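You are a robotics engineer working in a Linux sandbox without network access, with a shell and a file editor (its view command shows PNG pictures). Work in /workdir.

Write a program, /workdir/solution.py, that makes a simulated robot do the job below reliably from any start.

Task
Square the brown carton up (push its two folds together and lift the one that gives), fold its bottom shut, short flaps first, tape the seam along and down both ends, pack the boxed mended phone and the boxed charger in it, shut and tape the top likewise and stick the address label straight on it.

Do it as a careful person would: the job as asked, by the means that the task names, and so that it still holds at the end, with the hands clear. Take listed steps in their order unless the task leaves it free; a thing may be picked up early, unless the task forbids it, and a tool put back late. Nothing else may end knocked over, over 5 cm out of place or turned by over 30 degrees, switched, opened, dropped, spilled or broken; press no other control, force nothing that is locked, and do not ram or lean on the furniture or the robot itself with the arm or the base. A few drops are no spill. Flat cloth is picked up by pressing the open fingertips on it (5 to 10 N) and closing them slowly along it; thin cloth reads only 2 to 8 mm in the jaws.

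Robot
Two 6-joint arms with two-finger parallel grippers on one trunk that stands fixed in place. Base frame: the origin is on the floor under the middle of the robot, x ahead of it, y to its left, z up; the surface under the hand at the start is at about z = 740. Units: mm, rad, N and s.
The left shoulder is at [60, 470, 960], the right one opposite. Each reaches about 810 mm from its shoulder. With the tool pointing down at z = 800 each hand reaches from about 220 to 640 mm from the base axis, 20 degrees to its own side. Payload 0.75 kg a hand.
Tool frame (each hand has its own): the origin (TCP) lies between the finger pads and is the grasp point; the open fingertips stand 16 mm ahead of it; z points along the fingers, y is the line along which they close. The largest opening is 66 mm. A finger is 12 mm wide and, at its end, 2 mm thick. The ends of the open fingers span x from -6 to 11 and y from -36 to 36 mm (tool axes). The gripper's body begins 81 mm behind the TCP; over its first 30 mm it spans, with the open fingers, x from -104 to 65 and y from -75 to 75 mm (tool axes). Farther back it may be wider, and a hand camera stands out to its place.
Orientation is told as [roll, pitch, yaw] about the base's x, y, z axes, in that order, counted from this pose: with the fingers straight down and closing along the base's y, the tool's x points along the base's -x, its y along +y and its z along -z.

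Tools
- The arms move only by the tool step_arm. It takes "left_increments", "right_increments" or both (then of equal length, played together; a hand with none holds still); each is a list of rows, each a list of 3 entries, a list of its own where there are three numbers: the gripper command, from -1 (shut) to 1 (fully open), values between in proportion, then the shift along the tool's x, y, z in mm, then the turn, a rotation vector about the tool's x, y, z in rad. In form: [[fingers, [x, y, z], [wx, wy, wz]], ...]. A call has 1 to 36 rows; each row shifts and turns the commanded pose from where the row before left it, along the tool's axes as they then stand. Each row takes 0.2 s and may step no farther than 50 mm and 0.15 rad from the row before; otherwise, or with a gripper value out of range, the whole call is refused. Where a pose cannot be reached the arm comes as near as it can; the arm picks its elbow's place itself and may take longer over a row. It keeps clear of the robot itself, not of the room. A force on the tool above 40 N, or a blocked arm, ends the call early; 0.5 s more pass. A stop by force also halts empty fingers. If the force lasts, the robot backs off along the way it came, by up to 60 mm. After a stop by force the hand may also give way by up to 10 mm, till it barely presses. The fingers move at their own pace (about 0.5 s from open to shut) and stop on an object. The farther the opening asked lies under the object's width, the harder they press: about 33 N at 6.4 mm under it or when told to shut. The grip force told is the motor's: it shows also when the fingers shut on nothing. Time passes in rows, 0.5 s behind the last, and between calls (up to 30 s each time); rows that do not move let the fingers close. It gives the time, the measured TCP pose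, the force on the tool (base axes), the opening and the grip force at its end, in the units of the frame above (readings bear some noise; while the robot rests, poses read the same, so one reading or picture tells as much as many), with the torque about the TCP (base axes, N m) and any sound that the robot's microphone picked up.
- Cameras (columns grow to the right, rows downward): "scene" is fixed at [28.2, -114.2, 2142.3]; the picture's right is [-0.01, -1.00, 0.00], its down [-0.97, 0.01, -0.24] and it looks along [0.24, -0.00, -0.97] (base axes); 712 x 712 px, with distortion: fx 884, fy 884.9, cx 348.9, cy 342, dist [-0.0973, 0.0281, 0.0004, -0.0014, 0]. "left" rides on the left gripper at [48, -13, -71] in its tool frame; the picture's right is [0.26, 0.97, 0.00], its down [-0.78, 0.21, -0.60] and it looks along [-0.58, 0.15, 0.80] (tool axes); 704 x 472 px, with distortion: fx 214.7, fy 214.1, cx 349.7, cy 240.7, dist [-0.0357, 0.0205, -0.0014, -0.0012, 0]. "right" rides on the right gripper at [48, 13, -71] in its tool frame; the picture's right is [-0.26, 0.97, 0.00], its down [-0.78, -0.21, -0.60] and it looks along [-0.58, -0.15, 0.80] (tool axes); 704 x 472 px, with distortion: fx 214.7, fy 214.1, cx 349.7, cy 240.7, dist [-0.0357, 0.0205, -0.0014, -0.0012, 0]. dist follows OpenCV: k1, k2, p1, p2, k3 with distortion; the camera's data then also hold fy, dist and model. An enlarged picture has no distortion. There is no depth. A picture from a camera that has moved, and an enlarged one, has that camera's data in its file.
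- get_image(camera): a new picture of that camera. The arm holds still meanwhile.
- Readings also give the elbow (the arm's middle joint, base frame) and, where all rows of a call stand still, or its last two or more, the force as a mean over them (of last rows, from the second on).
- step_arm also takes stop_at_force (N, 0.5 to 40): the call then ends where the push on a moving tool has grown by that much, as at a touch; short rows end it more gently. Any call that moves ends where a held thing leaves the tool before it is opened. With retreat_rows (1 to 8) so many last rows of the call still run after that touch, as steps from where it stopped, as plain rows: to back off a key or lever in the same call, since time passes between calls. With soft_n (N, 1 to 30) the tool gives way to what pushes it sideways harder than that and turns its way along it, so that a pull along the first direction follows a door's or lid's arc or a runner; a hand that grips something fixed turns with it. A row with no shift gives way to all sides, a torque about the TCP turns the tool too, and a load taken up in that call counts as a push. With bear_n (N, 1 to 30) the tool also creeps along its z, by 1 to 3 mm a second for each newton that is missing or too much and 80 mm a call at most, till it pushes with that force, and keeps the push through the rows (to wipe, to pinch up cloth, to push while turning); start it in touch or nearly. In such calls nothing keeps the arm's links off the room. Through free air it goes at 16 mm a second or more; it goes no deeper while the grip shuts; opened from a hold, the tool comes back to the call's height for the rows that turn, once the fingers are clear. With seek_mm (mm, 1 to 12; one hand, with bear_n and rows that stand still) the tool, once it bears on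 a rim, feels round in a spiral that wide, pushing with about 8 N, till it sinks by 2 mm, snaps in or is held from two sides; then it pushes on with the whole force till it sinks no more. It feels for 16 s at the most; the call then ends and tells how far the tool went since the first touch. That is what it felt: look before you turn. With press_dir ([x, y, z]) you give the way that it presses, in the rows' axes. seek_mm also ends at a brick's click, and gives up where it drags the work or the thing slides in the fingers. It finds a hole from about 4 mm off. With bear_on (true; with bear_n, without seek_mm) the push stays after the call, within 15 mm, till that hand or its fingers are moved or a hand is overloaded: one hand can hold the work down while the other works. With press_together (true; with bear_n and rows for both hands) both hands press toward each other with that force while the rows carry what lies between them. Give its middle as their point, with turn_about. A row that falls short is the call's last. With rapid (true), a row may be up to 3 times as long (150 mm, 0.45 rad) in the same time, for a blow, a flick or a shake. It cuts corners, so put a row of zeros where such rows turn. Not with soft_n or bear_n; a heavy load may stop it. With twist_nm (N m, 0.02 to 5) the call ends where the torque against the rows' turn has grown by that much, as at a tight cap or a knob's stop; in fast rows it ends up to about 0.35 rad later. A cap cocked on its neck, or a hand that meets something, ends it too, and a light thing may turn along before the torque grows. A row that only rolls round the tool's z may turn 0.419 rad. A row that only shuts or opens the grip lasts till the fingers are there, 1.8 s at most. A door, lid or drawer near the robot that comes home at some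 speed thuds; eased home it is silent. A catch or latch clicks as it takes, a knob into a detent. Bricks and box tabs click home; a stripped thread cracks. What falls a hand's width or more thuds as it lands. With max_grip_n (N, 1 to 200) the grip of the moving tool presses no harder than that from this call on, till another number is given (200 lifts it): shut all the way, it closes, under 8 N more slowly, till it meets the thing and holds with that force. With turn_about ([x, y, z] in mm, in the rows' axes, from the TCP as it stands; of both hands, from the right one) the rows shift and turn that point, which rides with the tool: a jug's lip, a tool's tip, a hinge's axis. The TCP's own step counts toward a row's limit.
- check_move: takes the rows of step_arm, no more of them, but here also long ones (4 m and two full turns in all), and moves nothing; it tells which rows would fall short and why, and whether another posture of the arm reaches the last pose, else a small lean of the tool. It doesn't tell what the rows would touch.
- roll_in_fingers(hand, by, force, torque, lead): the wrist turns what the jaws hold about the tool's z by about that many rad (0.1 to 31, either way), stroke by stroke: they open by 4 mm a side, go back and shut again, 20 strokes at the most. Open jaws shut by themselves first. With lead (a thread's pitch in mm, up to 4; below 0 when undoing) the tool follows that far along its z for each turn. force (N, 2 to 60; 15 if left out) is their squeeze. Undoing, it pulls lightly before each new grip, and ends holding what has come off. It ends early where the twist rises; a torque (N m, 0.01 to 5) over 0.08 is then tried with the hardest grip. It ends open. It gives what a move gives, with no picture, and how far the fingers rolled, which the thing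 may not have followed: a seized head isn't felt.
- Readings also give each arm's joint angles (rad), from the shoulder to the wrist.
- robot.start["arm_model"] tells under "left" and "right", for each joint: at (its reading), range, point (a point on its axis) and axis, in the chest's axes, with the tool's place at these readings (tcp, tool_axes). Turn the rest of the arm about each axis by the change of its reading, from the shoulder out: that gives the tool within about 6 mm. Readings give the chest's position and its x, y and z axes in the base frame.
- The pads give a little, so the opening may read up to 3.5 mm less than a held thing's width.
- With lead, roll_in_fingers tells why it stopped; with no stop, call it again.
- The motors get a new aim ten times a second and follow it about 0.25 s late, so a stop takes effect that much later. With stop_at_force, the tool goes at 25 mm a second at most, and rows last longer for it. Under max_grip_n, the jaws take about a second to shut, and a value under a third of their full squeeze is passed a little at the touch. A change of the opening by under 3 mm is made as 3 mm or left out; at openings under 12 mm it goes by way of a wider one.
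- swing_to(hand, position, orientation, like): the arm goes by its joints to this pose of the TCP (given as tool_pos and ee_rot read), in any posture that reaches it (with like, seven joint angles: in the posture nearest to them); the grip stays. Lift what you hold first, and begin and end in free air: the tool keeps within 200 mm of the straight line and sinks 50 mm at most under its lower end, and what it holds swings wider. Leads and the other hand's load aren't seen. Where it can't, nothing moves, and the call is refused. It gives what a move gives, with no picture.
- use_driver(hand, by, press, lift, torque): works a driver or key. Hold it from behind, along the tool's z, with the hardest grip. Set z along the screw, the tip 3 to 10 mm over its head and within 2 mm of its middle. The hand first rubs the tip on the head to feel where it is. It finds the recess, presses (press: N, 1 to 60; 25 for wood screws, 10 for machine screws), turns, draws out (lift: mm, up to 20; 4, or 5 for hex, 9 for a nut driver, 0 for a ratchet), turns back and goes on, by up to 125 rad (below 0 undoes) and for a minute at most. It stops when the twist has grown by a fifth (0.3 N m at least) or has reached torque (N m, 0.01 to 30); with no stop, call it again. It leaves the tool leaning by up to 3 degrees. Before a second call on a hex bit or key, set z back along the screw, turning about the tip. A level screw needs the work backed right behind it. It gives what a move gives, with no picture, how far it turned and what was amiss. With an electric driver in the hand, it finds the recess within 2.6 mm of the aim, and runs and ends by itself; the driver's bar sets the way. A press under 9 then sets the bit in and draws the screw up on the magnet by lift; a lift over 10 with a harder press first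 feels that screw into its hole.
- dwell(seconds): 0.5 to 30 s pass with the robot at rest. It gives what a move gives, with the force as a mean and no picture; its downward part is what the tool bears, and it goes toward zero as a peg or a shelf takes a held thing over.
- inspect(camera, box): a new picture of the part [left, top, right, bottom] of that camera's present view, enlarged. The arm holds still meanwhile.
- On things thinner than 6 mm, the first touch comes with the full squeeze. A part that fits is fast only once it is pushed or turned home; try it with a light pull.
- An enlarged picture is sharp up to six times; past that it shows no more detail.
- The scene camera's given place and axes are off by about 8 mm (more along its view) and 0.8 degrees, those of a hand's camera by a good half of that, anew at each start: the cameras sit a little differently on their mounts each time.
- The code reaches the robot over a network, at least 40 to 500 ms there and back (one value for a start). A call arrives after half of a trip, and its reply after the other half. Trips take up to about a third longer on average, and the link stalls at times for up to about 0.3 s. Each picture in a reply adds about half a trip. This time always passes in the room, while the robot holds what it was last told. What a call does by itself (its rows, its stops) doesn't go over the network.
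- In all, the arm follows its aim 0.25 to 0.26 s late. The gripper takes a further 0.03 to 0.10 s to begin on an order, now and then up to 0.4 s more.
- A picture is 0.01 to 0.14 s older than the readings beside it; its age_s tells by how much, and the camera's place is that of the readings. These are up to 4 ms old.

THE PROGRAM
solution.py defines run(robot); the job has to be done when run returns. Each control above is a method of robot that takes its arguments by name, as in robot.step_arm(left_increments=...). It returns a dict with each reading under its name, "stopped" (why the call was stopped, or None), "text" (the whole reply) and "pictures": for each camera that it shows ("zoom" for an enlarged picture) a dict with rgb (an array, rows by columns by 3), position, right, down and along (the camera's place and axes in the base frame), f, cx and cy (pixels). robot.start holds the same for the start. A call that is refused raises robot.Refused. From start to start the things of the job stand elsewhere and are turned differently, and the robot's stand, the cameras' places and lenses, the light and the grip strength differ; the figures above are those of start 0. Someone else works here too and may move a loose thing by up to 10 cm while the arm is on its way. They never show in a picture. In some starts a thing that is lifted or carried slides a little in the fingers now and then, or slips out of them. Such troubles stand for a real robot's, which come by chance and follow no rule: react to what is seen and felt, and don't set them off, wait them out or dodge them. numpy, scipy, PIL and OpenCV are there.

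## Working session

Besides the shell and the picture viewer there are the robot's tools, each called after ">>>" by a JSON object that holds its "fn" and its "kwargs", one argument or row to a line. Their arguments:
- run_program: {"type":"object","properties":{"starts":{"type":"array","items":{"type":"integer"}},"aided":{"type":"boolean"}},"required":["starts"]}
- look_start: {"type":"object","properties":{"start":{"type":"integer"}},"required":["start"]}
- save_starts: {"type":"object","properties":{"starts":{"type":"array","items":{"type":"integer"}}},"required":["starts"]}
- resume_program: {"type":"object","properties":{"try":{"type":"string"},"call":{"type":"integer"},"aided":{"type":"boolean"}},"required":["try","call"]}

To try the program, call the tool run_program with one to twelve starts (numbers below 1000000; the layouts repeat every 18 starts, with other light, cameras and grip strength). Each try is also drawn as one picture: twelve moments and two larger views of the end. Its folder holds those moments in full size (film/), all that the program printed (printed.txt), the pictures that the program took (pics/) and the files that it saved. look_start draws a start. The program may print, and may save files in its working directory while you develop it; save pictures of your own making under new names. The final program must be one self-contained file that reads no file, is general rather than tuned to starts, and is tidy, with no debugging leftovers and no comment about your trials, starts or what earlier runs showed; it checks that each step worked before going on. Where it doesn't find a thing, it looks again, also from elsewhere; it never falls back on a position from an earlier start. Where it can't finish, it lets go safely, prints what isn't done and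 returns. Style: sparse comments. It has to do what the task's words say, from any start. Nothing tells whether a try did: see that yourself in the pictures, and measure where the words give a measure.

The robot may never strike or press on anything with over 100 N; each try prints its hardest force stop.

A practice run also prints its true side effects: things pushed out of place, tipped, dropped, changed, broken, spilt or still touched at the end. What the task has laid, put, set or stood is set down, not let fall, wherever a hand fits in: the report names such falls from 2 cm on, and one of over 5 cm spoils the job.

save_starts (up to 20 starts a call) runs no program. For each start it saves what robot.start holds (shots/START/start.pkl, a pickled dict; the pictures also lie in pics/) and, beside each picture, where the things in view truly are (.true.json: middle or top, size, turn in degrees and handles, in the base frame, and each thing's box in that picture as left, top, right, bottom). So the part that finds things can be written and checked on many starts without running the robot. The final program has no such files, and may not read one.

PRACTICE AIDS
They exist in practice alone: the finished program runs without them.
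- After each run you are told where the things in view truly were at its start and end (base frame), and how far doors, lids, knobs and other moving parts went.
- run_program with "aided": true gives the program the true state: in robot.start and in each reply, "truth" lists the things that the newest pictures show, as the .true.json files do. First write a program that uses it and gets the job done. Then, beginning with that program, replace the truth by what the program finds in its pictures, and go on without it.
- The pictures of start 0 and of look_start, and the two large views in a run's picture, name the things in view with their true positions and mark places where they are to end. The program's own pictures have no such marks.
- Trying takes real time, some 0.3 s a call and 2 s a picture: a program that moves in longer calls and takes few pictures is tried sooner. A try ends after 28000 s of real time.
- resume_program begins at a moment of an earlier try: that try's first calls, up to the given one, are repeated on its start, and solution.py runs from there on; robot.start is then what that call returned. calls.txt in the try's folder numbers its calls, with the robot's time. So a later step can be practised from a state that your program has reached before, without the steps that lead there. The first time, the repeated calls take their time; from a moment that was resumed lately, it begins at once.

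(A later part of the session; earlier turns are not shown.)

```bash
cd /workdir && cat src/g_job.py
```

```text
# --------------------------------------------------------------------- job

TRIES = 4


class Job:
    """The steps. Each one looks first and checks last, so that it can be tried again."""

    def __init__(self, robot):
        self.rig = Rig(robot)
        self.left, self.right = self.rig.arm.values()
        self.sight = Sight(self.rig)
        self.gun_home = self.held_gun = self.held_item = self.held_label = self.grasp = None

    def steps(self):
        return [('find the things', self.survey),
                ('make room', self.clear_away),
                ('square the carton up', self.square_up),
                ('stand it bottom up', self.stand_up),
                ('fold the short bottom flaps', lambda: self.fold_shorts(self.spots.stood)),
                ('turn it for taping', lambda: self.swivel('right', 0, self.spots.bottom, 90)),
                ('fold the long bottom flaps', lambda: self.fold_longs(self.spots.bottom)),
                ('tape the bottom', lambda: self.tape(self.spots.bottom)),
                ('turn it over', self.turn_over),
                ('spread the top flaps', self.spread),
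                ('turn it for packing', lambda: self.swivel('left', 1, self.spots.pack.facing(90), 90)),
                ('pack the charger', lambda: self.pack('charger', 38, 12, 6)),
                ('pack the phone', lambda: self.pack('phone', -18, 2, 0)),
                ('fold the short top flaps', lambda: self.fold_shorts(self.spots.pack)),
                ('turn it for taping', lambda: self.swivel('left', 1, self.spots.top, -90)),
                ('fold the long top flaps', lambda: self.fold_longs(self.spots.top)),
                ('tape the top', lambda: self.tape(self.spots.top)),
                ('stick the label on', self.label)]

    def attempt(self, step):
        for tries_left in range(TRIES)[::-1]:
            try:
                return step()
            except Failed as reason:
                print('Trying again:' if tries_left else 'Giving up:', reason)
                self.withdraw()
                if not tries_left:
                    raise

    def withdraw(self):
        """Backs off, puts down what is held and parks the arms."""
        for side, arm in self.rig.arm.items():
            if np.allclose(arm.q_aim, PARK[side]):
                continue
            with suppress(Failed):
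                if arm.load is not None and arm.gap < 10:
                    self.dropped(side)
                if arm.load is None and arm.gap > 2 and arm.aim.grip == -1:
                    self.rig.fingers(side, min(1.0, (arm.gap + 25) / 33 - 1))
                self.rig.go(side, moved(arm.aim, -arm.aim.R[:, 2] * 30 * (arm.load is None) + Z * 10), moved(arm.aim, Z * 80), step=12)
        for _ in range(2):
            with suppress(Failed):
                if self.held_gun:
                    self.return_gun()
                if self.held_item:
                    self.set_down(self.places[self.held_item[0]])
                return self.rig.park()

    def dropped(self, side):
        self.rig.arm[side].empty()
        if side == 'right':
            self.held_gun = None
        else:
            self.held_item = None

    def note(self, carton):
        self.carton, self.rig.hull = carton, carton.hull()
        return carton

    def look(self, **expected):
        """The carton as it is seen with both arms out of the way."""
        self.note(self.carton._replace(**expected))
        self.rig.park()
        return self.note(self.sight.carton(self.carton))

    def survey(self):
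        layout = self.sight.survey()
        self.planner = Planner(self.rig, layout)
        self.spots, self.places = self.planner.arrange()
        self.rig.boxes = self.planner.boxes
        self.rig.boxes.update(layout.items)
        self.gun, self.feeder = layout.gun, layout.label
        self.note(layout.flat)

    # ------------------------------------------------------------ the items

    def find(self, name):
        self.rig.park()
        self.rig.boxes[name] = self.sight.item(name, self.rig.boxes[name])
        return self.rig.boxes[name]

    def pick(self, name):
        rig, item = self.rig, self.find(name)
        self.grasp = self.planner.grasp(name, item, rig.hull, ALL_GRASPS)[0]
        at, held = item_grasp(item, *self.grasp)
        rig.enter('left', [moved(at, Z * 70), at])
        self.sight.confirm(name, 'left')
        rig.go('left', at, step=12)
        if abs(rig.fingers('left', -1.0, 25) - 2 * item.half[1]) > 6:
            raise Failed(f'the {name} was not gripped')
        self.hold(name, held)
        rig.go('left', moved(self.left.aim, Z * 30), step=10)
        self.check_grip(name)

    def hold(self, name, held):
        self.held_item = name, held
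        self.left.load = box_balls(held, self.rig.boxes[name].half)

    def check_grip(self, name):
        if self.left.gap < 20:
            self.dropped('left')
            raise Failed(f'the {name} slipped out')

    def set_down(self, place):
        rig, (name, held) = self.rig, self.held_item
        item = rig.boxes.pop(name)
        try:
            way_round = self.planner.grasp(name, place, rig.hull, [(k, self.grasp[1], 0) for k in (0, 180)])[0][0]
            axes = turn(Z, azimuth(place.R[:, 0]) + way_round)
            centre = vec(*place.centre[:2], TABLE + item.half[2])
            rig.enter('left', [held_pose(centre + Z * height, axes, held) for height in (35, 0)])
            self.check_grip(name)
            held = self.sight.held_item(held, item.half)
            rig.go('left', held_pose(centre + Z * 15, axes, held), held_pose(centre, axes, held), step=8)
            item = Box(centre, axes, item.half)
        finally:
            rig.boxes[name] = item
        rig.fingers('left', 1.0)
        self.dropped('left')
        rig.go('left', moved(self.left.aim, Z * 70))

    def clear_away(self):
        """Sets aside the items that lie where the work is done."""
        for name in ('phone', 'charger'):
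            item, place = self.find(name), self.places[name]
            if norm(item.centre - place.centre) < 15:
                continue
            if any(gaps_to([self.rig.boxes[other]], outline(place, 10))[0] < 15 for other in ITEMS if other != name):
                place = self.places[name] = self.planner.parking(name, item, self.spots.pack)
            if place is not item:
                self.pick(name)
                self.set_down(place)
                if norm(self.find(name).centre - place.centre) > 15:
                    raise Failed(f'the {name} is not where it was put')

    def pack(self, name, along, fall, tilt):
        rig = self.rig
        carton = self.settle(self.spots.pack, 35)
        if not self.sight.inside(name, carton):
            self.pick(name)
            if self.grasp[1] > 12:
                self.set_down(self.places[name])
                raise Failed(f'the {name} had to be fetched nearer first')
            half, held = rig.boxes[name].half, self.held_item[1]

            def pose(along, height, tilt=0, grip=None):
                axes = turn(carton.v, -tilt) @ turn(Z, carton.az + 90)
                return held_pose(vec(*carton.at(along)[:2], FLOOR + half[2] + height), axes, held, grip)

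            rig.enter('left', [pose(-18, 190), pose(along, fall, tilt)])
            self.check_grip(name)
            held = self.sight.held_item(held, half)
            self.hold(name, held)
            rig.go('left', pose(-18, 185), pose(-18, 120), step=12)
            self.check_grip(name)
            held = self.sight.held_item(held, half)
            rig.go('left', pose(-18, 112), pose(-18, fall + 12), pose(along, fall, tilt), step=10)
            rig.fingers('left', 0.85)
            self.dropped('left')
            rig.go('left', pose(along, fall + 25, tilt), pose(-18, 150), pose(-18, 185), step=12)
        if not self.sight.inside(name, self.look()):
            raise Failed(f'the {name} is not in the carton')
        del rig.boxes[name]

    # ----------------------------------------------------------- the carton

    def slide(self, flat, goal):
        rig, grasp = self.rig, self.planner.drag_grasp(flat, goal)[0]
        way = [drag_poses(flat.towards(goal, t), grasp, 0, 7) for t in np.linspace(0, 1, 4)]
        hover = 40 + 2 * flat.hull().half[2]
        rig.enter_both([drag_poses(flat, grasp, hover)] + way)
        self.sight.confirm('carton')
        self.note(goal)
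        rig.both(drag_poses(flat, grasp, 8), way[0], step=15)
        rig.both(*way, step=10)
        rig.both(drag_poses(goal, grasp), drag_poses(goal, grasp, hover), step=15)

    def settle(self, spot, tolerance):
        """The carton as it is seen, after it has been brought to its spot if it was off it."""
        for _ in range(3):
            carton = self.note(self.look().facing(spot.az))
            if carton.off(spot) < tolerance or isinstance(carton, Lying) and carton.angle > 50:
                return carton
            if isinstance(carton, Lying):
                self.slide(carton, spot)
            else:
                self.carry(next(shifting_way(carton, spot)), carton.towards(spot, 1))
            tolerance += 6
        raise Failed('the carton could not be brought to its place')

    def feel_heights(self, poses):
        """Rests both hands on known levels, and puts the arms' heights right by them."""
        rig = self.rig
        for _ in range(3):
            rig.both([moved(pose, Z * 25) for pose in poses], [moved(pose, Z * 8) for pose in poses])
            rig.both([Pose(pose.p - Z * 5, pose.R, pose.grip, -Z * 3) for pose in poses], step=3)
            errors = [(pose.p - arm.p + (pose.R - arm.R) @ vec(0, -33 * (pose.grip > 0), TIP))[2]
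                      for pose, arm in zip(poses, rig.arm.values())]
            rig.both([moved(pose, Z * 20) for pose in poses])
            for arm, error in zip(rig.arm.values(), errors):
                arm.shift += Z * error  # in place: the hand's camera shares it
            if max(errors) < 3:
                return
        raise Failed('the table is not where it was expected')

    def raise_walls(self, flat):
        rig, mount = self.rig, self.planner.fold_mount(flat)[0]
        rest = [k for k in RAISING if k[0] > flat.angle + 2]

        def poses(*k):
            return fold_poses(flat, *k, mount)

        left, right = apart = poses(flat.angle, -20, 28, 12)
        rig.enter_both([(moved(left, Z * 70), moved(right, Z * 60)), apart] + [poses(*k) for k in rest[::3]])
        self.sight.confirm('carton')
        if flat.angle < 4:
            self.feel_heights((left, moved(right, Z * 2.4 - flat.u * 185)))
        rig.both((moved(left, Z * 20), moved(right, Z * 20)))
        rig.both(apart, poses(flat.angle, -4, 28, 12), step=6)
        squeeze = np.interp(flat.angle, *np.transpose(RAISING)[:2])
        rig.both(poses(flat.angle, squeeze, 28, 12), step=4)
        rig.both(*[poses(*k) for k in rest], step=8)
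        rig.go('right', *[top_pose(flat, 88, *k, 1.0) for k in ((13, -6), (9, 0), (8, 5), (8, 12))], step=4, twist=0.04)
        rig.go('left', moved(self.left.aim, Z * 10 - flat.u * 10), moved(self.left.aim, Z * 100 - flat.u * 60),
               moved(self.left.aim, Z * 170 - flat.u * 140))
        rig.go('right', top_pose(flat, 100, 10, 12, 1.0), step=6)
        rig.go('right', *[top_pose(flat, 100, 10, 12, grip) for grip in np.linspace(0.8, -0.6, 8)], step=2)
        rig.go('right', top_pose(flat, 100, 10, 0), top_pose(flat, 100, 10), twist=0.05)

    def lean_walls(self, flat, start, end):
        """Bends the walls past square and holds them there, since the folds spring back."""
        rig = self.rig
        rig.go('right', *[top_pose(flat, angle, 8) for angle in np.linspace(start, end, 10)], step=8)
        rig.dwell(25)
        rig.go('right', *[top_pose(flat, angle, 3) for angle in np.linspace(end, 100, 6)], step=8)
        rig.go('right', top_pose(flat, 92, 0), top_pose(flat, 88, -15), step=5)
        rig.go('right', moved(self.right.aim, Z * 60))

    def square_up(self):
        flat = self.settle(self.spots.flat, 12)
        if flat.angle < 84:
            self.raise_walls(flat)
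            self.lean_walls(flat, 100, 131)
        if not 84 <= self.look(angle=90).angle < 102:
            raise Failed('the carton is not square')

    def carry(self, way, outcome):
        rig = self.rig
        rig.enter_both(way)
        self.sight.confirm('carton')
        self.note(outcome)
        rig.both(*way[1:3], step=20)
        rig.both(way[3], step=5)
        rig.both(*way[4:-3], step=15, twist=0.08)
        rig.both(*way[-3:-1], step=5)
        rig.both(way[-1], step=12)

    def stand_up(self):
        tube = self.look()
        if isinstance(tube, Lying):
            self.carry(next(standing_way(tube, self.spots.stood)), self.spots.stood)
        if not isinstance(self.look(), Standing):
            raise Failed('the carton does not stand')

    def start_flaps(self, carton, poses, angles):
        """Bends in each flap that is still open, while the other hand keeps the carton from sliding."""
        def pair(k, angle, off, back):
            return [poses(carton, angle, 46, off)[i] if i == k else poses(carton, 0, -12, back)[i] for i in (0, 1)]

        for k, start in enumerate(angles):
            if start < 20:
                self.rig.both(pair(k, start, 30, 40), pair(k, start, 14, 10), step=20)
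                self.rig.both(*[pair(k, angle, 0, 0) for angle in np.linspace(start, 55, 6)], step=6)
                self.rig.both(pair(k, 20, 15, 15), pair(k, 0, 40, 45), step=15)

    def fold_shorts(self, spot):
        rig, carton = self.rig, self.settle(spot, 35)
        rig.enter_both([short_poses(carton, 0, 60, 35), short_poses(carton, 90), short_poses(carton, 170)])
        self.sight.confirm('carton')
        self.start_flaps(carton, short_poses, carton.shorts)
        rig.both(short_poses(carton, 0, 40, 15))
        rig.both(*[short_poses(carton, angle) for angle in np.linspace(0, 175, 17)], step=12)
        rig.dwell(25)
        rig.both(*[short_poses(carton, angle) for angle in np.linspace(175, 70, 8)], short_poses(carton, 30, 120, 20), step=20)
        if min(self.look(shorts=(93, 93)).shorts) < 78:
            raise Failed('a short flap has sprung back')

    def swivel(self, side, flap, goal, by):
        rig = self.rig
        carton = self.note(self.look().facing(goal.az - by / 2))
        if carton.off(goal) > 15:
            mount = self.planner.swivel_mount(side, carton, goal, flap)[0]

            def pose(t, height, grip=-1.0, along=0):
                return swivel_pose(carton, goal, flap, mount, t, height, grip, along)[0]

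            way = [pose(t, 1) for t in np.linspace(0, 1, 8)]
            rig.enter(side, [pose(0, 60, 0.0)] + way)
            self.sight.confirm('carton')
            rig.go(side, pose(0, 0, 0.0))
            if rig.fingers(side, -1.0, 20 if 'phone' in rig.boxes else 200) < 1:
                raise Failed('the flap was not gripped')
            rig.go(side, *way, step=12, twist=0.08)
            if side == 'right':  # the drag skews the untaped walls: go through their play and halfway back
                rig.go(side, pose(1, 1, along=16), step=4)
                rig.go(side, pose(1, 1, along=9), step=2)
            rig.fingers(side, 0.0)
            rig.go(side, moved(rig.arm[side].aim, -rig.arm[side].aim.R[:, 2] * 60))
            if self.look(x=goal.x, y=goal.y, az=goal.az).off(goal) > 20:
                raise Failed('the carton did not follow the hand')

    def fold_longs(self, spot):
        rig, carton = self.rig, self.settle(spot, 35)
        rig.enter_both([long_poses(carton, min(carton.longs), 55, 45), long_poses(carton, 0, -12), long_poses(carton, 90)])
        self.sight.confirm('carton')
        self.start_flaps(carton, long_poses, carton.longs[::-1])
        rig.both(long_poses(carton, 10, 46, 15))
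        rig.both(*[long_poses(carton, angle) for angle in np.linspace(10, 100, 10)], step=8)
        rig.dwell(20)
        rig.both(*[long_poses(carton, angle) for angle in (80, 60, 40)], long_poses(carton, 30, 90, 40), step=15)
        if min(self.look(longs=(53, 53)).longs) < 36:
            raise Failed('a long flap did not fold')

    def turn_over(self):
        if self.look().level == RIM_ON_FLAPS:
            carton = self.settle(self.spots.taped, 25)
            self.carry(next(flipping_way(carton, self.spots.flipped)), self.spots.flipped)
        if self.look().level != RIM_UPRIGHT:
            raise Failed('the carton is not upright')

    def spread(self):
        rig, carton = self.rig, self.settle(self.spots.flipped, 35)
        way = [splay_poses(carton, *k) for k in SPLAYING]
        rig.enter_both(way)
        self.sight.confirm('carton')
        rig.both(*way[1:3], step=12)
        rig.both(*way[3:7], step=8)
        rig.both(*way[7:], step=12)
        if max(self.look(longs=SPLAYED).longs) > -8:
            raise Failed('a long flap did not stay open')

    # ------------------------------------------------------------- the tape

    def take_gun(self):
        rig = self.rig
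        gun = self.gun = self.sight.gun(self.gun)
        rig.boxes.update(gun_boxes(gun))
        way = lift_way(gun)
        rig.enter('right', [moved(way[0], Z * 80)._replace(grip=1.0)] + way)
        self.sight.confirm('gun', 'right')
        rig.go('right', moved(way[0], Z * 25), way[0], step=15)
        if abs(rig.fingers('right', -1.0) - 22) > 5:
            raise Failed('the tape gun was not gripped')
        self.gun_home, self.held_gun, self.right.load = self.gun_home or gun, SQUARE_HOLD, gun_balls()
        rig.go('right', *way[1:7], step=12)
        rig.go('right', *way[7:], step=15)
        self.right.weight = GUN_WEIGHT
        self.measure_gun()

    def measure_gun(self):
        if self.right.gap < 10:
            self.dropped('right')
            raise Failed('the tape gun slipped out')
        held = self.held_gun = self.sight.held_gun(self.held_gun)
        self.right.point, self.right.load = held.p + held.R @ ROLLER, gun_balls(held)

    def return_gun(self):
        rig = self.rig
        rig.park('left')
        rig.boxes.update(gun_boxes(self.gun_home))
        rig.enter('right', lift_way(self.gun_home, self.held_gun)[::-1])
        self.measure_gun()
        way = lift_way(self.gun_home, self.held_gun)[::-1]
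        rig.go('right', *way[:4], step=15)
        self.right.weight = 2.5
        rig.go('right', *way[4:], step=12)
        self.measure_gun()
        rig.go('right', lift_way(self.gun_home, self.held_gun)[0], step=5, twist=0.05)
        rig.fingers('right', 1.0)
        self.dropped('right')
        self.gun = self.gun_home
        rig.go('right', moved(self.right.aim, Z * 90))

    def roll(self, *keys, push=ZERO, **options):
        self.rig.go('right', *[self.roller_pose(key, push) for key in keys], **options)

    def roller_pose(self, key, push):
        """Where the forearm would reach its stop, the gun is turned a little off the seam."""
        for yaw in range(9):
            pose = roller_pose(self.carton, self.held_gun, *key, push=push, yaw=yaw)
            if joint_margin(self.right.inverse(pose, self.right.q_aim)) > 0.04:
                break
        return pose

    def tape_wall(self, end, keys):
        """Rolls along an end wall. The gun gives in the fingers, so the hand wrings it until it presses hard enough."""
        press = -self.carton.u * end * 5
        self.roll((end * 134, *keys[0]), step=10)
        self.measure_gun()
        self.roll((end * 134, *keys[0]), (end * 126, *keys[0]), step=5)
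        self.rig.hears('rip')
        for wring in -end * np.arange(0, 28, 3):
            self.roll((end * 124, *keys[0], wring), push=press)
            if -end * self.right.torque @ self.carton.v > 0.92:
                break
        self.roll(*[(end * 124, *key, wring) for key in keys[1:]], push=press, step=4)
        if not self.rig.hears('rip'):
            raise Failed('no tape was laid on the end wall')
        return wring

    def tape_seam(self):
        rig, carton, up = self.rig, self.carton, 15.0
        self.roll((128, -7, 0), (128, 26, 0), (106, 26, 0), step=6, twist=0.07)
        self.measure_gun()
        for along in (106, 106, 82, 58, 34, 34, 10, -14, -38, -62, -86, -106):
            self.roll((along, up, np.interp(along, (-108, -10, 30, 106), (22, 12, 3, 0))), push=-Z * 7.5, step=6)
            up = np.clip(up + 0.8 * self.right.lag()[2], 0, 24)
            if along == 34 and self.left.aim.push[2] > -19:
                rig.go('left', hold_pose(carton, 25), hold_pose(carton, 20, aside=True), hold_pose(carton, 0, 20, True), step=10)
        self.roll((-108, up + 3, 22), (-122, up + 3, 45), (-133, 3, 62), step=5, twist=0.07)

    def cut_tape(self, wring):
        self.rig.hears('snap')
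        for tilt in (50, 46, 42, 38, 34, 30):
            self.roll((-124 - 0.4 * max(0, 40 - tilt), -49, tilt, wring), push=self.carton.u * 4)
            if self.rig.hears('snap'):
                break
        self.roll((-128, -49, tilt, wring / 2), (-142, -40, 40, wring / 2), (-150, 40, 40), step=10)
        self.measure_gun()

    def tape(self, spot):
        rig, carton = self.rig, self.settle(spot, 22)
        self.take_gun()
        rig.enter('left', [hold_pose(carton, 58), hold_pose(carton), hold_pose(carton, aside=True)])
        self.sight.confirm('carton')
        rig.go('left', hold_pose(carton, 40), hold_pose(carton, 0, 17), step=8)
        self.note(carton._replace(longs=SHUT))
        rig.enter('right', [roller_pose(carton, self.held_gun, *k) for k in [(148, -25, 0)] + TAPING])
        self.measure_gun()
        self.tape_wall(1, [(-51, 0), (-7, 0)])
        self.tape_seam()
        self.cut_tape(self.tape_wall(-1, [(-16, 63), (-30, 61), (-48, 56)]))
        rig.go('left', hold_pose(carton, 40, aside=True), step=10)
        self.return_gun()
        if not self.sight.taped(self.look()):
            raise Failed('the tape does not cover the seam')

    # ------------------------------------------------------------ the label

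    def take_label(self, skew):
        rig = self.rig
        label = self.feeder = self.sight.label(self.feeder)
        rig.boxes['feeder'] = feeder_box(label)
        if not self.label_waits():
            raise Failed('there is no label on the feeder')

        def pose(*k):
            return label_pose(label.p, label.R[:, 0], skew, *k)

        rig.enter('left', [pose(-30, 50, 30, 0.0), pose(-15, 0, 15), pose(15, 0, 15), pose(-20, 70, 15)])
        self.sight.confirm('label', 'left')
        rig.go('left', pose(-25, 10, 18), pose(-15, 0, 15), step=15)
        rig.go('left', pose(15, -0.5, 15), step=8)
        rig.fingers('left', -1.0, 20)
        self.held_label = True
        rig.go('left', pose(12, 10, 15), pose(0, 30, 15), step=4)
        rig.go('left', pose(-20, 70, 15), step=8)
        rig.go('left', pose(-20, 120, 15))

    def label_waits(self):
        return self.sight.label_at(self.feeder.p, azimuth(self.feeder.R[:, 0])) is not None

    def stick_label(self, carton):
        rig, skew = self.rig, self.planner.label_skew(carton)[0]
        if not self.held_label:
            self.take_label(skew)
        slid = ZERO

        def pose(depth, height, grip=None):
            axis = heading(carton.az - skew / 5 - slid[2])  # held askew, the label turns a little as it lies down
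            return label_pose(carton.at(-slid[0], LABEL_ASIDE - slid[1], CARD), axis, skew, depth, height, 24, grip)

        def dab(along):
            rig.go('right', dab_pose(carton, along, LABEL_ASIDE, 20), dab_pose(carton, along, LABEL_ASIDE, 4))
            rig.go('right', dab_pose(carton, along, LABEL_ASIDE, 0, 8), step=3)

        rig.enter('left', [pose(15, 80), pose(15, 5)])
        self.sight.confirm('carton')
        seen = self.sight.held_label(skew)
        if seen is not None:
            slid = seen - np.clip(seen, (-4, -4, -4), (6, 4, 2))
        elif self.label_waits():
            self.held_label = False
            raise Failed('the label was not gripped')
        rig.go('left', pose(15, 80))
        rig.go('left', pose(15, 45), pose(15, 5), step=6)
        rig.enter('right', [dab_pose(carton, along, LABEL_ASIDE, 50) for along in (40, -40)])
        dab(40)
        rig.go('left', pose(15, 8, -0.6))
        self.held_label = False
        rig.dwell(1)
        rig.go('left', pose(-20, 16), step=5)
        rig.go('left', pose(-60, 70))
        for along in (0, -40):
            rig.go('right', moved(self.right.aim, Z * 20))
            dab(along)
        rig.go('right', moved(self.right.aim, Z * 60))

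    def label(self):
        self.stick_label(self.settle(self.spots.top, 35))
        carton = self.look().facing(0)
        az = self.sight.label_at(carton.at(0, LABEL_ASIDE, CARD), carton.az)
        if az is None or abs(az - carton.az) > 6:
            raise Failed('the label is not on straight')


def run(robot):
    job = Job(robot)
    steps = job.steps()
    for k, (_, step) in enumerate(steps):
        try:
            job.attempt(step)
        except Failed:
            print('Not done:', '; '.join(what for what, _ in steps[k:]))
            return
    print('The carton is packed, taped and labelled.')
```

```bash
cd /workdir && cat src/a_base.py
```

```text
"""Erect, tape, pack and label the brown carton. Units: mm, N, degrees (joints: rad)."""
from collections import namedtuple
from contextlib import suppress
from copy import copy
from itertools import product

import cv2
import numpy as np
from scipy.spatial.transform import Rotation


class Failed(Exception):
    """A step did not work."""


class Refused(Failed):
    """The robot did not begin a move."""


# ---------------------------------------------------------------- geometry

X, Y, Z = np.eye(3)
ZERO = np.zeros(3)
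TABLE = 740.0
TIP = 16.0

Pose = namedtuple('Pose', 'p R grip push', defaults=(None, ZERO))
Box = namedtuple('Box', 'centre R half')


def vec(*a):
    return np.array(a, float)


def norm(v):
    return np.linalg.norm(v, axis=-1)


def unit(v):
    return v / norm(v)[..., None]


def cos_sin(deg):
    return np.cos(np.radians(deg)), np.sin(np.radians(deg))


def heading(deg):
    return vec(*cos_sin(deg), 0)


def azimuth(v):
    return np.degrees(np.arctan2(v[1], v[0]))


def wrap(a, period=360):
    return (a + period / 2) % period - period / 2


def across(v):
    return vec(-v[1], v[0], 0)


def from_rotvec(w):
    return cv2.Rodrigues(np.array(w, float))[0]


def rotvec(R):
    return Rotation.from_matrix(R).as_rotvec()


def turn(axis, deg):
    return from_rotvec(axis * np.radians(deg))


def lean(towards, deg):
    c, s = cos_sin(deg)
    return towards * s - Z * c


def hand(along, closing, mount):
    """Tool axes from the fingers' direction, their closing line and the side of the mount."""
    z = unit(along)
    y = unit(closing - z * (closing @ z))
    x = vec(y[1] * z[2] - y[2] * z[1], y[2] * z[0] - y[0] * z[2], y[0] * z[1] - y[1] * z[0])
    sign = 1 if x @ mount < 0 else -1
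    return np.array([x * sign, y * sign, z]).T


def tip(point, R, grip=None, push=ZERO):
    return Pose(point - R[:, 2] * TIP, R, grip, push)


def moved(pose, shift):
    return Pose(pose.p + shift, pose.R, pose.grip)


def flat_box(x, y, az, length, width, top):
    return Box(vec(x, y, (TABLE + top) / 2), turn(Z, az), vec(length, width, top - TABLE) / 2)


def gaps_to(boxes, balls):
    """Least distance of balls (..., n, 4) to each box."""
    out = []
    for box in boxes:
        d = np.abs((balls[..., :3] - box.centre) @ box.R) - box.half
        out.append((norm(np.maximum(d, 0)) + np.minimum(d.max(-1), 0) - balls[..., 3]).min(-1))
    return np.stack(out, -1)


# -------------------------------------------------------------- kinematics

SIDES = ('left', 'right')
SHOULDER = {'left': vec(60, 470, 960), 'right': vec(60, -470, 960)}
JOINTS = [0, 1, 3, 4, 5, 6]
JOINT_SIGN = {'left': vec(-1, 1, 1, -1, 1, -1), 'right': np.ones(6)}
LOW = vec(-3.054, -1.815, 0.36, -3.054, -1.832, -3.054)
HIGH = vec(3.054, 1.221, 3.106, 3.054, 2.199, 3.054)
UPPER_ARM, FOREARM, HAND = vec(59.55, 0, 300), 300.0, 199.8
DOWN = np.diag([-1.0, 1, -1])


def spin(axis, angle):
    i, j = (axis + 1) % 3, (axis + 2) % 3
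    R = np.zeros(np.shape(angle) + (3, 3))
    R[..., axis, axis] = 1
    R[..., i, i] = R[..., j, j] = np.cos(angle)
    R[..., j, i] = np.sin(angle)
    R[..., i, j] = -R[..., j, i]
    return R


def chain(side, q):
    """Tool place and axes, elbow, wrist and joint axes."""
    frames = [spin(2, q[..., 0])]
    for k, axis in enumerate((1, 1, 2, 1, 2), 1):
        frames.append(frames[-1] @ spin(axis, q[..., k]))
    elbow = SHOULDER[side] + frames[1] @ UPPER_ARM
    wrist = elbow + frames[2][..., 2] * FOREARM
    axes = [R[..., k] for R, k in zip(frames, (2, 1, 1, 2, 1, 2))]
    return wrist + axes[5] * HAND, frames[5], elbow, wrist, axes


def forward(side, q):
    return chain(side, q)[:2]


def inverse(side, p, R):
    """Joint angles for both wrist postures; out of reach, the elbow is stretched."""
    w = p - R[..., 2] * HAND - SHOULDER[side]
    upper, offset = norm(UPPER_ARM), np.arctan2(UPPER_ARM[0], UPPER_ARM[2])
    bend = np.arccos(np.clip((norm(w) ** 2 - upper ** 2 - FOREARM ** 2) / (2 * upper * FOREARM), -1, 1))
    q0 = np.arctan2(w[..., 1], w[..., 0])
    q1 = (np.arctan2(norm(w[..., :2]), w[..., 2]) - offset
          - np.arctan2(FOREARM * np.sin(bend), upper + FOREARM * np.cos(bend)))
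    M = np.swapaxes(spin(2, q0) @ spin(1, q1 + bend + offset), -1, -2) @ R
    q = np.stack([q0, q1, bend + offset, np.arctan2(M[..., 1, 2], M[..., 0, 2]),
                  np.arccos(np.clip(M[..., 2, 2], -1, 1)), np.arctan2(M[..., 2, 1], -M[..., 2, 0])], -1)
    return np.array([q, wrap(q * vec(1, 1, 1, 1, -1, 1) + vec(0, 0, 0, 1, 0, 1) * np.pi, 2 * np.pi)])


def nearest(postures, near):
    postures = near + wrap(postures - near, 2 * np.pi)
    return postures[np.abs(postures - near).sum(1).argmin()]


def joint_margin(q):
    return np.minimum(np.minimum(q - LOW, HIGH - q).min(-1), np.abs(q[..., 4]) + 0.1)


def joint_torques(side, q, weight=0.0, push=ZERO, point=ZERO):
    """Torques from the links' own weight, and from a load and a push at a point of the tool."""
    p, R, elbow, wrist, axes = chain(side, q)
    axes = np.array(axes)
    pivots = np.array([SHOULDER[side]] * 2 + [elbow] + [wrist] * 3)

    def torque(place, force):
        return (np.cross(place - pivots, force) * axes).sum(1) / 1000

    links = ((7.85, (SHOULDER[side] + elbow) / 2, 2), (8.83, (elbow + wrist) / 2, 3), (8.83, wrist + R[:, 2] * 90, 6))
    own = sum(torque(place, -Z * n) * (np.arange(6) < carriers) for n, place, carriers in links)
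    return own, torque(p + R @ point * 0.38, -Z * weight) + torque(p + R @ point, -push)


def sag(side, q, *load):
    """Where the soft joints come to rest off their aim, after falling and after rising."""
    own, extra = joint_torques(side, q, *load)
    return (vec(36, 154, 50, 60, 70, 50) + own * vec(0, 35, 28, 120, 65, 0) + extra * vec(40, 75, 50, 90, 100, 100)) / 1e4, \
        (-vec(34, 85, 133, 40, 50, 50) + own * vec(0, 15, 30, 110, 60, 0) + extra * vec(40, 20, 30, 120, 100, 100)) / 1e4


def hand_balls(gap):
    fingers = [(0, s * (gap / 2 + y), z, r) for s in (-1, 1)
               for y, z, r in ((1, 10, 7), (5, -5, 12), (9, -25, 19), (13, -50, 27))]
    rail = [(0, y, -88, 24) for y in (-58, -30, 0, 30, 58)]
    rest = [(42, 0, -84, 30), (-87, 0, -116, 38), (-45, 0, -120, 32)] + [(0, 0, z, 42) for z in (-125, -160, -200)]
    return np.array(fingers + rail + rest, float)


class Arm:
    """One arm: its calibration, its readings and what it was last told."""

    def __init__(self, side):
        self.side = side
        self.offsets, self.shift = np.zeros(6), ZERO
        self.rising = np.full(6, 0.5)
        self.empty()

    def empty(self):
        self.weight, self.point, self.load = 0.0, Z * TIP, None

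    def read(self, reply):
        def value(name):
            return np.array(reply[f'{self.side}_{name}'], float)

        self.told = value('tool_pos'), Rotation.from_euler('xyz', value('ee_rot')).as_matrix() @ DOWN
        self.q = nearest(inverse(self.side, *self.told), value('joint angles')[JOINTS] * JOINT_SIGN[self.side])
        self.p, self.R = self.forward(self.q)
        self.force, self.torque, self.gap = value('contact_force'), value('ft_torque'), float(value('finger_gap'))

    def forward(self, q):
        p, R = forward(self.side, q + self.offsets)
        return p + self.shift, R

    def inverse(self, pose, near):
        return nearest(inverse(self.side, pose.p - self.shift, pose.R) - self.offsets, near)

    def along(self, way):
        """Joint angles along a way, for both wrist postures."""
        q = inverse(self.side, np.array([w.p for w in way]) - self.shift, np.array([w.R for w in way]))
        return np.unwrap(q - self.offsets, axis=1)

    def balls(self, q, grip=None, load=None):
        p, R, elbow, wrist, _ = chain(self.side, q + self.offsets)
        own = hand_balls(33 * ((self.aim.grip if grip is None else grip) + 1))
        if load is not None:
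            own = np.vstack([hand_balls(45), load])
        t = np.linspace(0, 0.86, 7)[:, None]
        elbow, wrist = elbow[..., None, :], wrist[..., None, :]
        centres = np.concatenate([own[:, :3] @ np.swapaxes(R, -1, -2) + p[..., None, :], elbow + (wrist - elbow) * t,
                                  elbow + (SHOULDER[self.side] - elbow) * t[1:5]], -2) + self.shift
        radii = np.r_[own[:, 3], [38] * 7, [45] * 4]
        return np.concatenate([centres, np.broadcast_to(radii[:, None], centres.shape[:-1] + (1,))], -1)

    def strain(self, q):
        """The torque on the shoulder, which gives way at about 12.5 N m."""
        p, R, elbow, wrist, axes = chain(self.side, q)
        places = zip((3.92, 8.34, 4.41, 8.83, self.weight), (SHOULDER[self.side], elbow, wrist, wrist + R[..., 2] * 90, p))
        return (np.cross(sum(n * (place - SHOULDER[self.side]) for n, place in places), -Z) * axes[1]).sum(-1) / 1000

    def lag(self):
        """How far the working point is from where it was sent."""
        return self.p + self.R @ self.point - self.aim.p - self.aim.R @ self.point


# ------------------------------------------------------------------ motion

PARK = {'left': vec(0.55, -0.8, 2.0, 0, 1.5, 0), 'right': vec(-0.55, -0.8, 2.0, 0, 1.5, 0)}
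LEVER = vec(550, 500, 400, 150, 220, 110)
PLATFORM = Box(vec(-200, 0, 783), np.eye(3), vec(377, 700, 50))
TABLE_TOP = Box(vec(500, 0, TABLE - 100), np.eye(3), vec(900, 1500, 100))


class Rig:
    """Moves the arms, making up for the give in their joints and keeping them off known things."""

    def __init__(self, robot):
        self.robot = robot
        self.arm = {side: Arm(side) for side in SIDES}
        self.boxes, self.hull = {'platform': PLATFORM}, TABLE_TOP
        self.heard = ''
        self.read(robot.start)
        for arm in self.arm.values():
            arm.command, arm.aim, arm.q_aim = arm.told, Pose(arm.p, arm.R, 1.0), arm.q

    def read(self, reply):
        if 'left_tool_pos' in reply:
            for arm in self.arm.values():
                arm.read(reply)
        self.heard += f" {reply.get('heard') or ''}"
        return reply

    def call(self, name, **arguments):
        try:
            return self.read(getattr(self.robot, name)(**arguments))
        except self.robot.Refused as refusal:
            raise Refused(f'{name} was refused: {refusal}')

    def hears(self, sound):
        """Whether the sound was heard since the last time of asking."""
        heard, self.heard = self.heard, ''
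        return sound in heard

    def dwell(self, seconds):
        self.call('dwell', seconds=seconds)

    def fingers(self, side, grip, force=200):
        arm = self.arm[side]
        arm.aim = arm.aim._replace(grip=grip)
        self.call('step_arm', max_grip_n=force, **{side + '_increments': [[grip, [0, 0, 0], [0, 0, 0]]]})
        return arm.gap

    def swing(self, side, q):
        arm = self.arm[side]
        p, R = forward(side, q)
        like = np.zeros(7)
        like[JOINTS] = q * JOINT_SIGN[side]
        reply = self.call('swing_to', hand=side, position=p.tolist(), like=like.tolist(),
                          orientation=Rotation.from_matrix(R @ DOWN).as_euler('xyz').tolist())
        arm.rising = np.clip(0.5 + (q - arm.q_aim) / 0.002, 0, 1)
        arm.command, arm.aim, arm.q_aim = (p, R), Pose(*arm.forward(q), arm.aim.grip), q
        self.check(reply, [side])

    def check(self, reply, sides):
        if reply['stopped']:
            for side in sides:
                arm = self.arm[side]
                arm.command, arm.aim, arm.q_aim = None, Pose(arm.p, arm.R, arm.aim.grip), arm.q
            raise Failed(reply['stopped'])

    def rows(self, side, path):
        """For each pose of a path: the row to send, and the arm's state after it."""
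        arm = self.arm[side]
        q, rising, (p, R) = arm.q_aim, arm.rising, arm.command
        out = []
        for pose in path:
            before, q = q, arm.inverse(pose, q)
            if (q < LOW - vec(0, 0, 0.1, 0, 0, 0)).any() or (q > HIGH).any() or np.abs(q - before).max() > 0.4:
                raise Failed(f'the {side} arm cannot reach {pose.p.round()}')
            rising = np.clip(rising + (q - before) / 0.002, 0, 1)
            after_fall, after_rise = sag(side, q, arm.weight, pose.push, arm.point)
            p_next, R_next = forward(side, q - after_fall - (after_rise - after_fall) * rising)
            shift, twist = R.T @ (p_next - p), rotvec(R.T @ R_next)
            shift, twist = shift * 49.9 / max(49.9, norm(shift)), twist * 0.1499 / max(0.1499, norm(twist))
            p, R = p + R @ shift, R @ from_rotvec(twist)
            out.append(([float(pose.grip), shift.tolist(), twist.tolist()], ((p, R), pose, q, rising)))
        return out

    def play(self, paths, **options):
        for side in paths:
            if self.arm[side].command is None:
                self.swing(side, self.arm[side].q)
        rows = {side: self.rows(side, path) for side, path in paths.items()}
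        size = 4 if any(self.arm[side].weight > 3 for side in paths) else 36
        for i in range(0, min(map(len, rows.values())), size):
            parts = {side: rows[side][i:i + size] for side in rows}
            reply = self.call('step_arm', **{side + '_increments': [row for row, _ in part]
                                             for side, part in parts.items()}, **options)
            self.check(reply, paths)
            for side, part in parts.items():
                arm = self.arm[side]
                arm.command, arm.aim, arm.q_aim, arm.rising = part[-1][1]

    def follow(self, ways, step=30, twist=0.11, **options):
        """Straight moves through each hand's poses; the hands keep in time with each other."""
        paths = {side: [self.arm[side].aim] for side in ways}
        joints = {side: self.arm[side].q_aim for side in ways}
        for goals in zip(*ways.values()):
            legs = {side: (paths[side][-1], goal) for side, goal in zip(ways, goals)}
            count = max(max(norm(b.p - a.p) / step, norm(rotvec(a.R.T @ b.R)) / twist, norm(b.push - a.push) / 4, 1)
                        for a, b in legs.values())
            for _ in range(4):
                parts = {side: between(a, b, int(np.ceil(count))) for side, (a, b) in legs.items()}
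                angles = {side: [joints[side]] for side in ways}
                for side, part in parts.items():
                    for pose in part:
                        angles[side].append(self.arm[side].inverse(pose, angles[side][-1]))
                jump = max(np.abs(np.diff(q, axis=0)).max() for q in angles.values())
                if jump < 0.2:
                    break
                count = np.ceil(count) * min(jump / 0.17, 2)
            for side in ways:
                paths[side] += parts[side]
                joints[side] = angles[side][-1]
        self.play({side: path[1:] for side, path in paths.items()}, **options)

    def go(self, side, *way, **options):
        self.follow({side: way}, **options)

    def both(self, *pairs, **options):
        self.follow(dict(zip(SIDES, zip(*pairs))), **options)

    def glide(self, goals):
        """Moves in a straight line of the joint angles."""
        for count in range(2, 200):
            t = np.linspace(0, 1, count + 1)[:, None]
            lines = {side: self.arm[side].q_aim * (1 - t) + q * t for side, q in goals.items()}
            poses = {side: self.arm[side].forward(q) for side, q in lines.items()}
            if (all(np.abs(q[1] - q[0]).max() < 0.14 for q in lines.values()) and
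                    all(norm(np.diff(p, axis=0)).max() < 38 and norm(rotvec(R[1:] @ R[:-1].transpose(0, 2, 1))).max() < 0.12
                        for p, R in poses.values())):
                break
        self.play({side: [Pose(p, R, self.arm[side].aim.grip) for p, R in zip(*poses[side])][1:] for side in goals})

    def clearance(self, side):
        arm, other = self.arm[side], self.arm[SIDES[side == 'left']]
        obstacle = other.balls(other.q_aim, load=other.load)
        boxes = [TABLE_TOP, self.hull, *self.boxes.values()]

        def gaps(q):
            balls = arm.balls(q, load=arm.load)
            apart = norm(balls[..., None, :3] - obstacle[:, :3]) - balls[..., None, 3] - obstacle[:, 3]
            return np.concatenate([gaps_to(boxes, balls), np.stack([apart.min((-1, -2)), 100 * (12 - arm.strain(q))], -1)], -1)
        return gaps

    def route(self, side, goal, margin):
        """Joint angles to pass on a free way to the goal, if there is one."""
        arm, gaps = self.arm[side], self.clearance(side)
        start = arm.q_aim
        ends = [(q, gaps(q) - 3) for q in (start, goal)]

        def free(a, b):
            q = np.linspace(a, b, int(norm((b - a) * LEVER) / 14) + 2)
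            need = np.min([gap + margin / 200 * norm((q - end) * LEVER)[:, None] for end, gap in ends], 0)
            need = np.minimum(need, margin)
            return all((gaps(q[k::4]) >= need[k::4]).all() for k in range(min(4, len(q))))

        def shortened(way):
            k = next(k for k in range(len(way) - 1, 0, -1) if k == 1 or free(way[0], way[k]))
            return [way[k]] + (shortened(way[k:]) if k < len(way) - 1 else [])

        for rise in (0, 40, 90, 140):
            poses = between(*[Pose(*arm.forward(q)) for q in (start, goal)], 4)
            way = [arm.inverse(moved(pose, Z * rise), start + (goal - start) * t)
                   for pose, t in zip([Pose(*arm.forward(start))] + poses, np.linspace(0, 1, 5))]
            way = [start] + way * (rise > 0) + [goal]
            if (not rise or joint_margin(np.array(way[1:-1])).min() > 0.05) and all(map(free, way, way[1:])):
                return shortened(way)
        random = np.random.default_rng(0)
        trees, found = ([[start]], [[goal]]), []
        for i in range(900):
            k = i % 2
            branch = trees[k][random.integers(len(trees[k]))]
            if random.random() < 0.5:
                p, R = arm.forward(branch[-1])
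                p = p + random.normal(0, 50, 3) + Z * random.uniform(0, 130) - R[:, 2] * random.uniform(0, 90)
                q = arm.inverse(Pose(p, R), branch[-1])
            else:
                q = branch[-1] + ((goal, start)[k] - branch[-1]) * random.random() + random.normal(0, 130, 6) / LEVER
            if joint_margin(q) < 0.05 or abs(q[4]) < 0.3 or not free(branch[-1], q):
                continue
            trees[k].append(branch + [q])
            other = min(trees[1 - k], key=lambda b: norm((b[-1] - q) * LEVER))
            if free(q, other[-1]):
                found.append((branch + [q] + other[::-1])[::1 - 2 * k])
            if len(found) > 2 or found and i > 200:
                break
        return found and shortened(min(found, key=lambda w: norm(np.diff(w, axis=0) * LEVER).sum()))

    def travel(self, side, goal):
        arm = self.arm[side]
        if arm.command is not None and np.abs(goal - arm.q_aim).max() < 1e-3:
            return
        way = self.route(side, goal, 30) or self.route(side, goal, 15) or self.route(side, goal, 4)
        if not way:
            raise Failed(f'no free way for the {side} arm')
        for q in way:
            a = arm.q_aim
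            if a[4] * q[4] < 0:  # rows cannot take the wrist through its stretched pose
                before, after = np.clip(sorted((vec(-0.25, 0.25) - a[4]) / (q[4] - a[4])), 0, 1)
                if before > 0:
                    self.glide({side: a + (q - a) * before})
                self.swing(side, a + (q - a) * after)
            self.glide({side: q})
        with suppress(Refused):  # brings the robot's own aim back in line with ours
            self.swing(side, goal)

    def enter(self, side, way):
        """Goes to a way's first pose, in a posture from which all of the way is in reach."""
        arm = self.arm[side]
        q = max(arm.along(way), key=lambda q: min(joint_margin(q).min(), 0.25) - 0.01 * np.abs(q[0] - arm.q_aim).sum())
        if joint_margin(q).min() < -0.05:
            raise Failed(f'the {side} arm cannot reach')
        if way[0].grip is not None and way[0].grip != arm.aim.grip and arm.load is None:
            self.fingers(side, way[0].grip)
        self.travel(side, q[0])

    def enter_both(self, pairs):
        for side, way in zip(SIDES, zip(*pairs)):
            self.enter(side, way)

    def park(self, *sides):
        for side in sides or SIDES:
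            self.travel(side, PARK[side])


def between(a, b, count):
    twist = rotvec(a.R.T @ b.R)
    return [Pose(a.p + (b.p - a.p) * t, a.R @ from_rotvec(twist * t), a.grip if b.grip is None else b.grip,
                 a.push + (b.push - a.push) * t) for t in np.arange(1, count + 1) / count]
```

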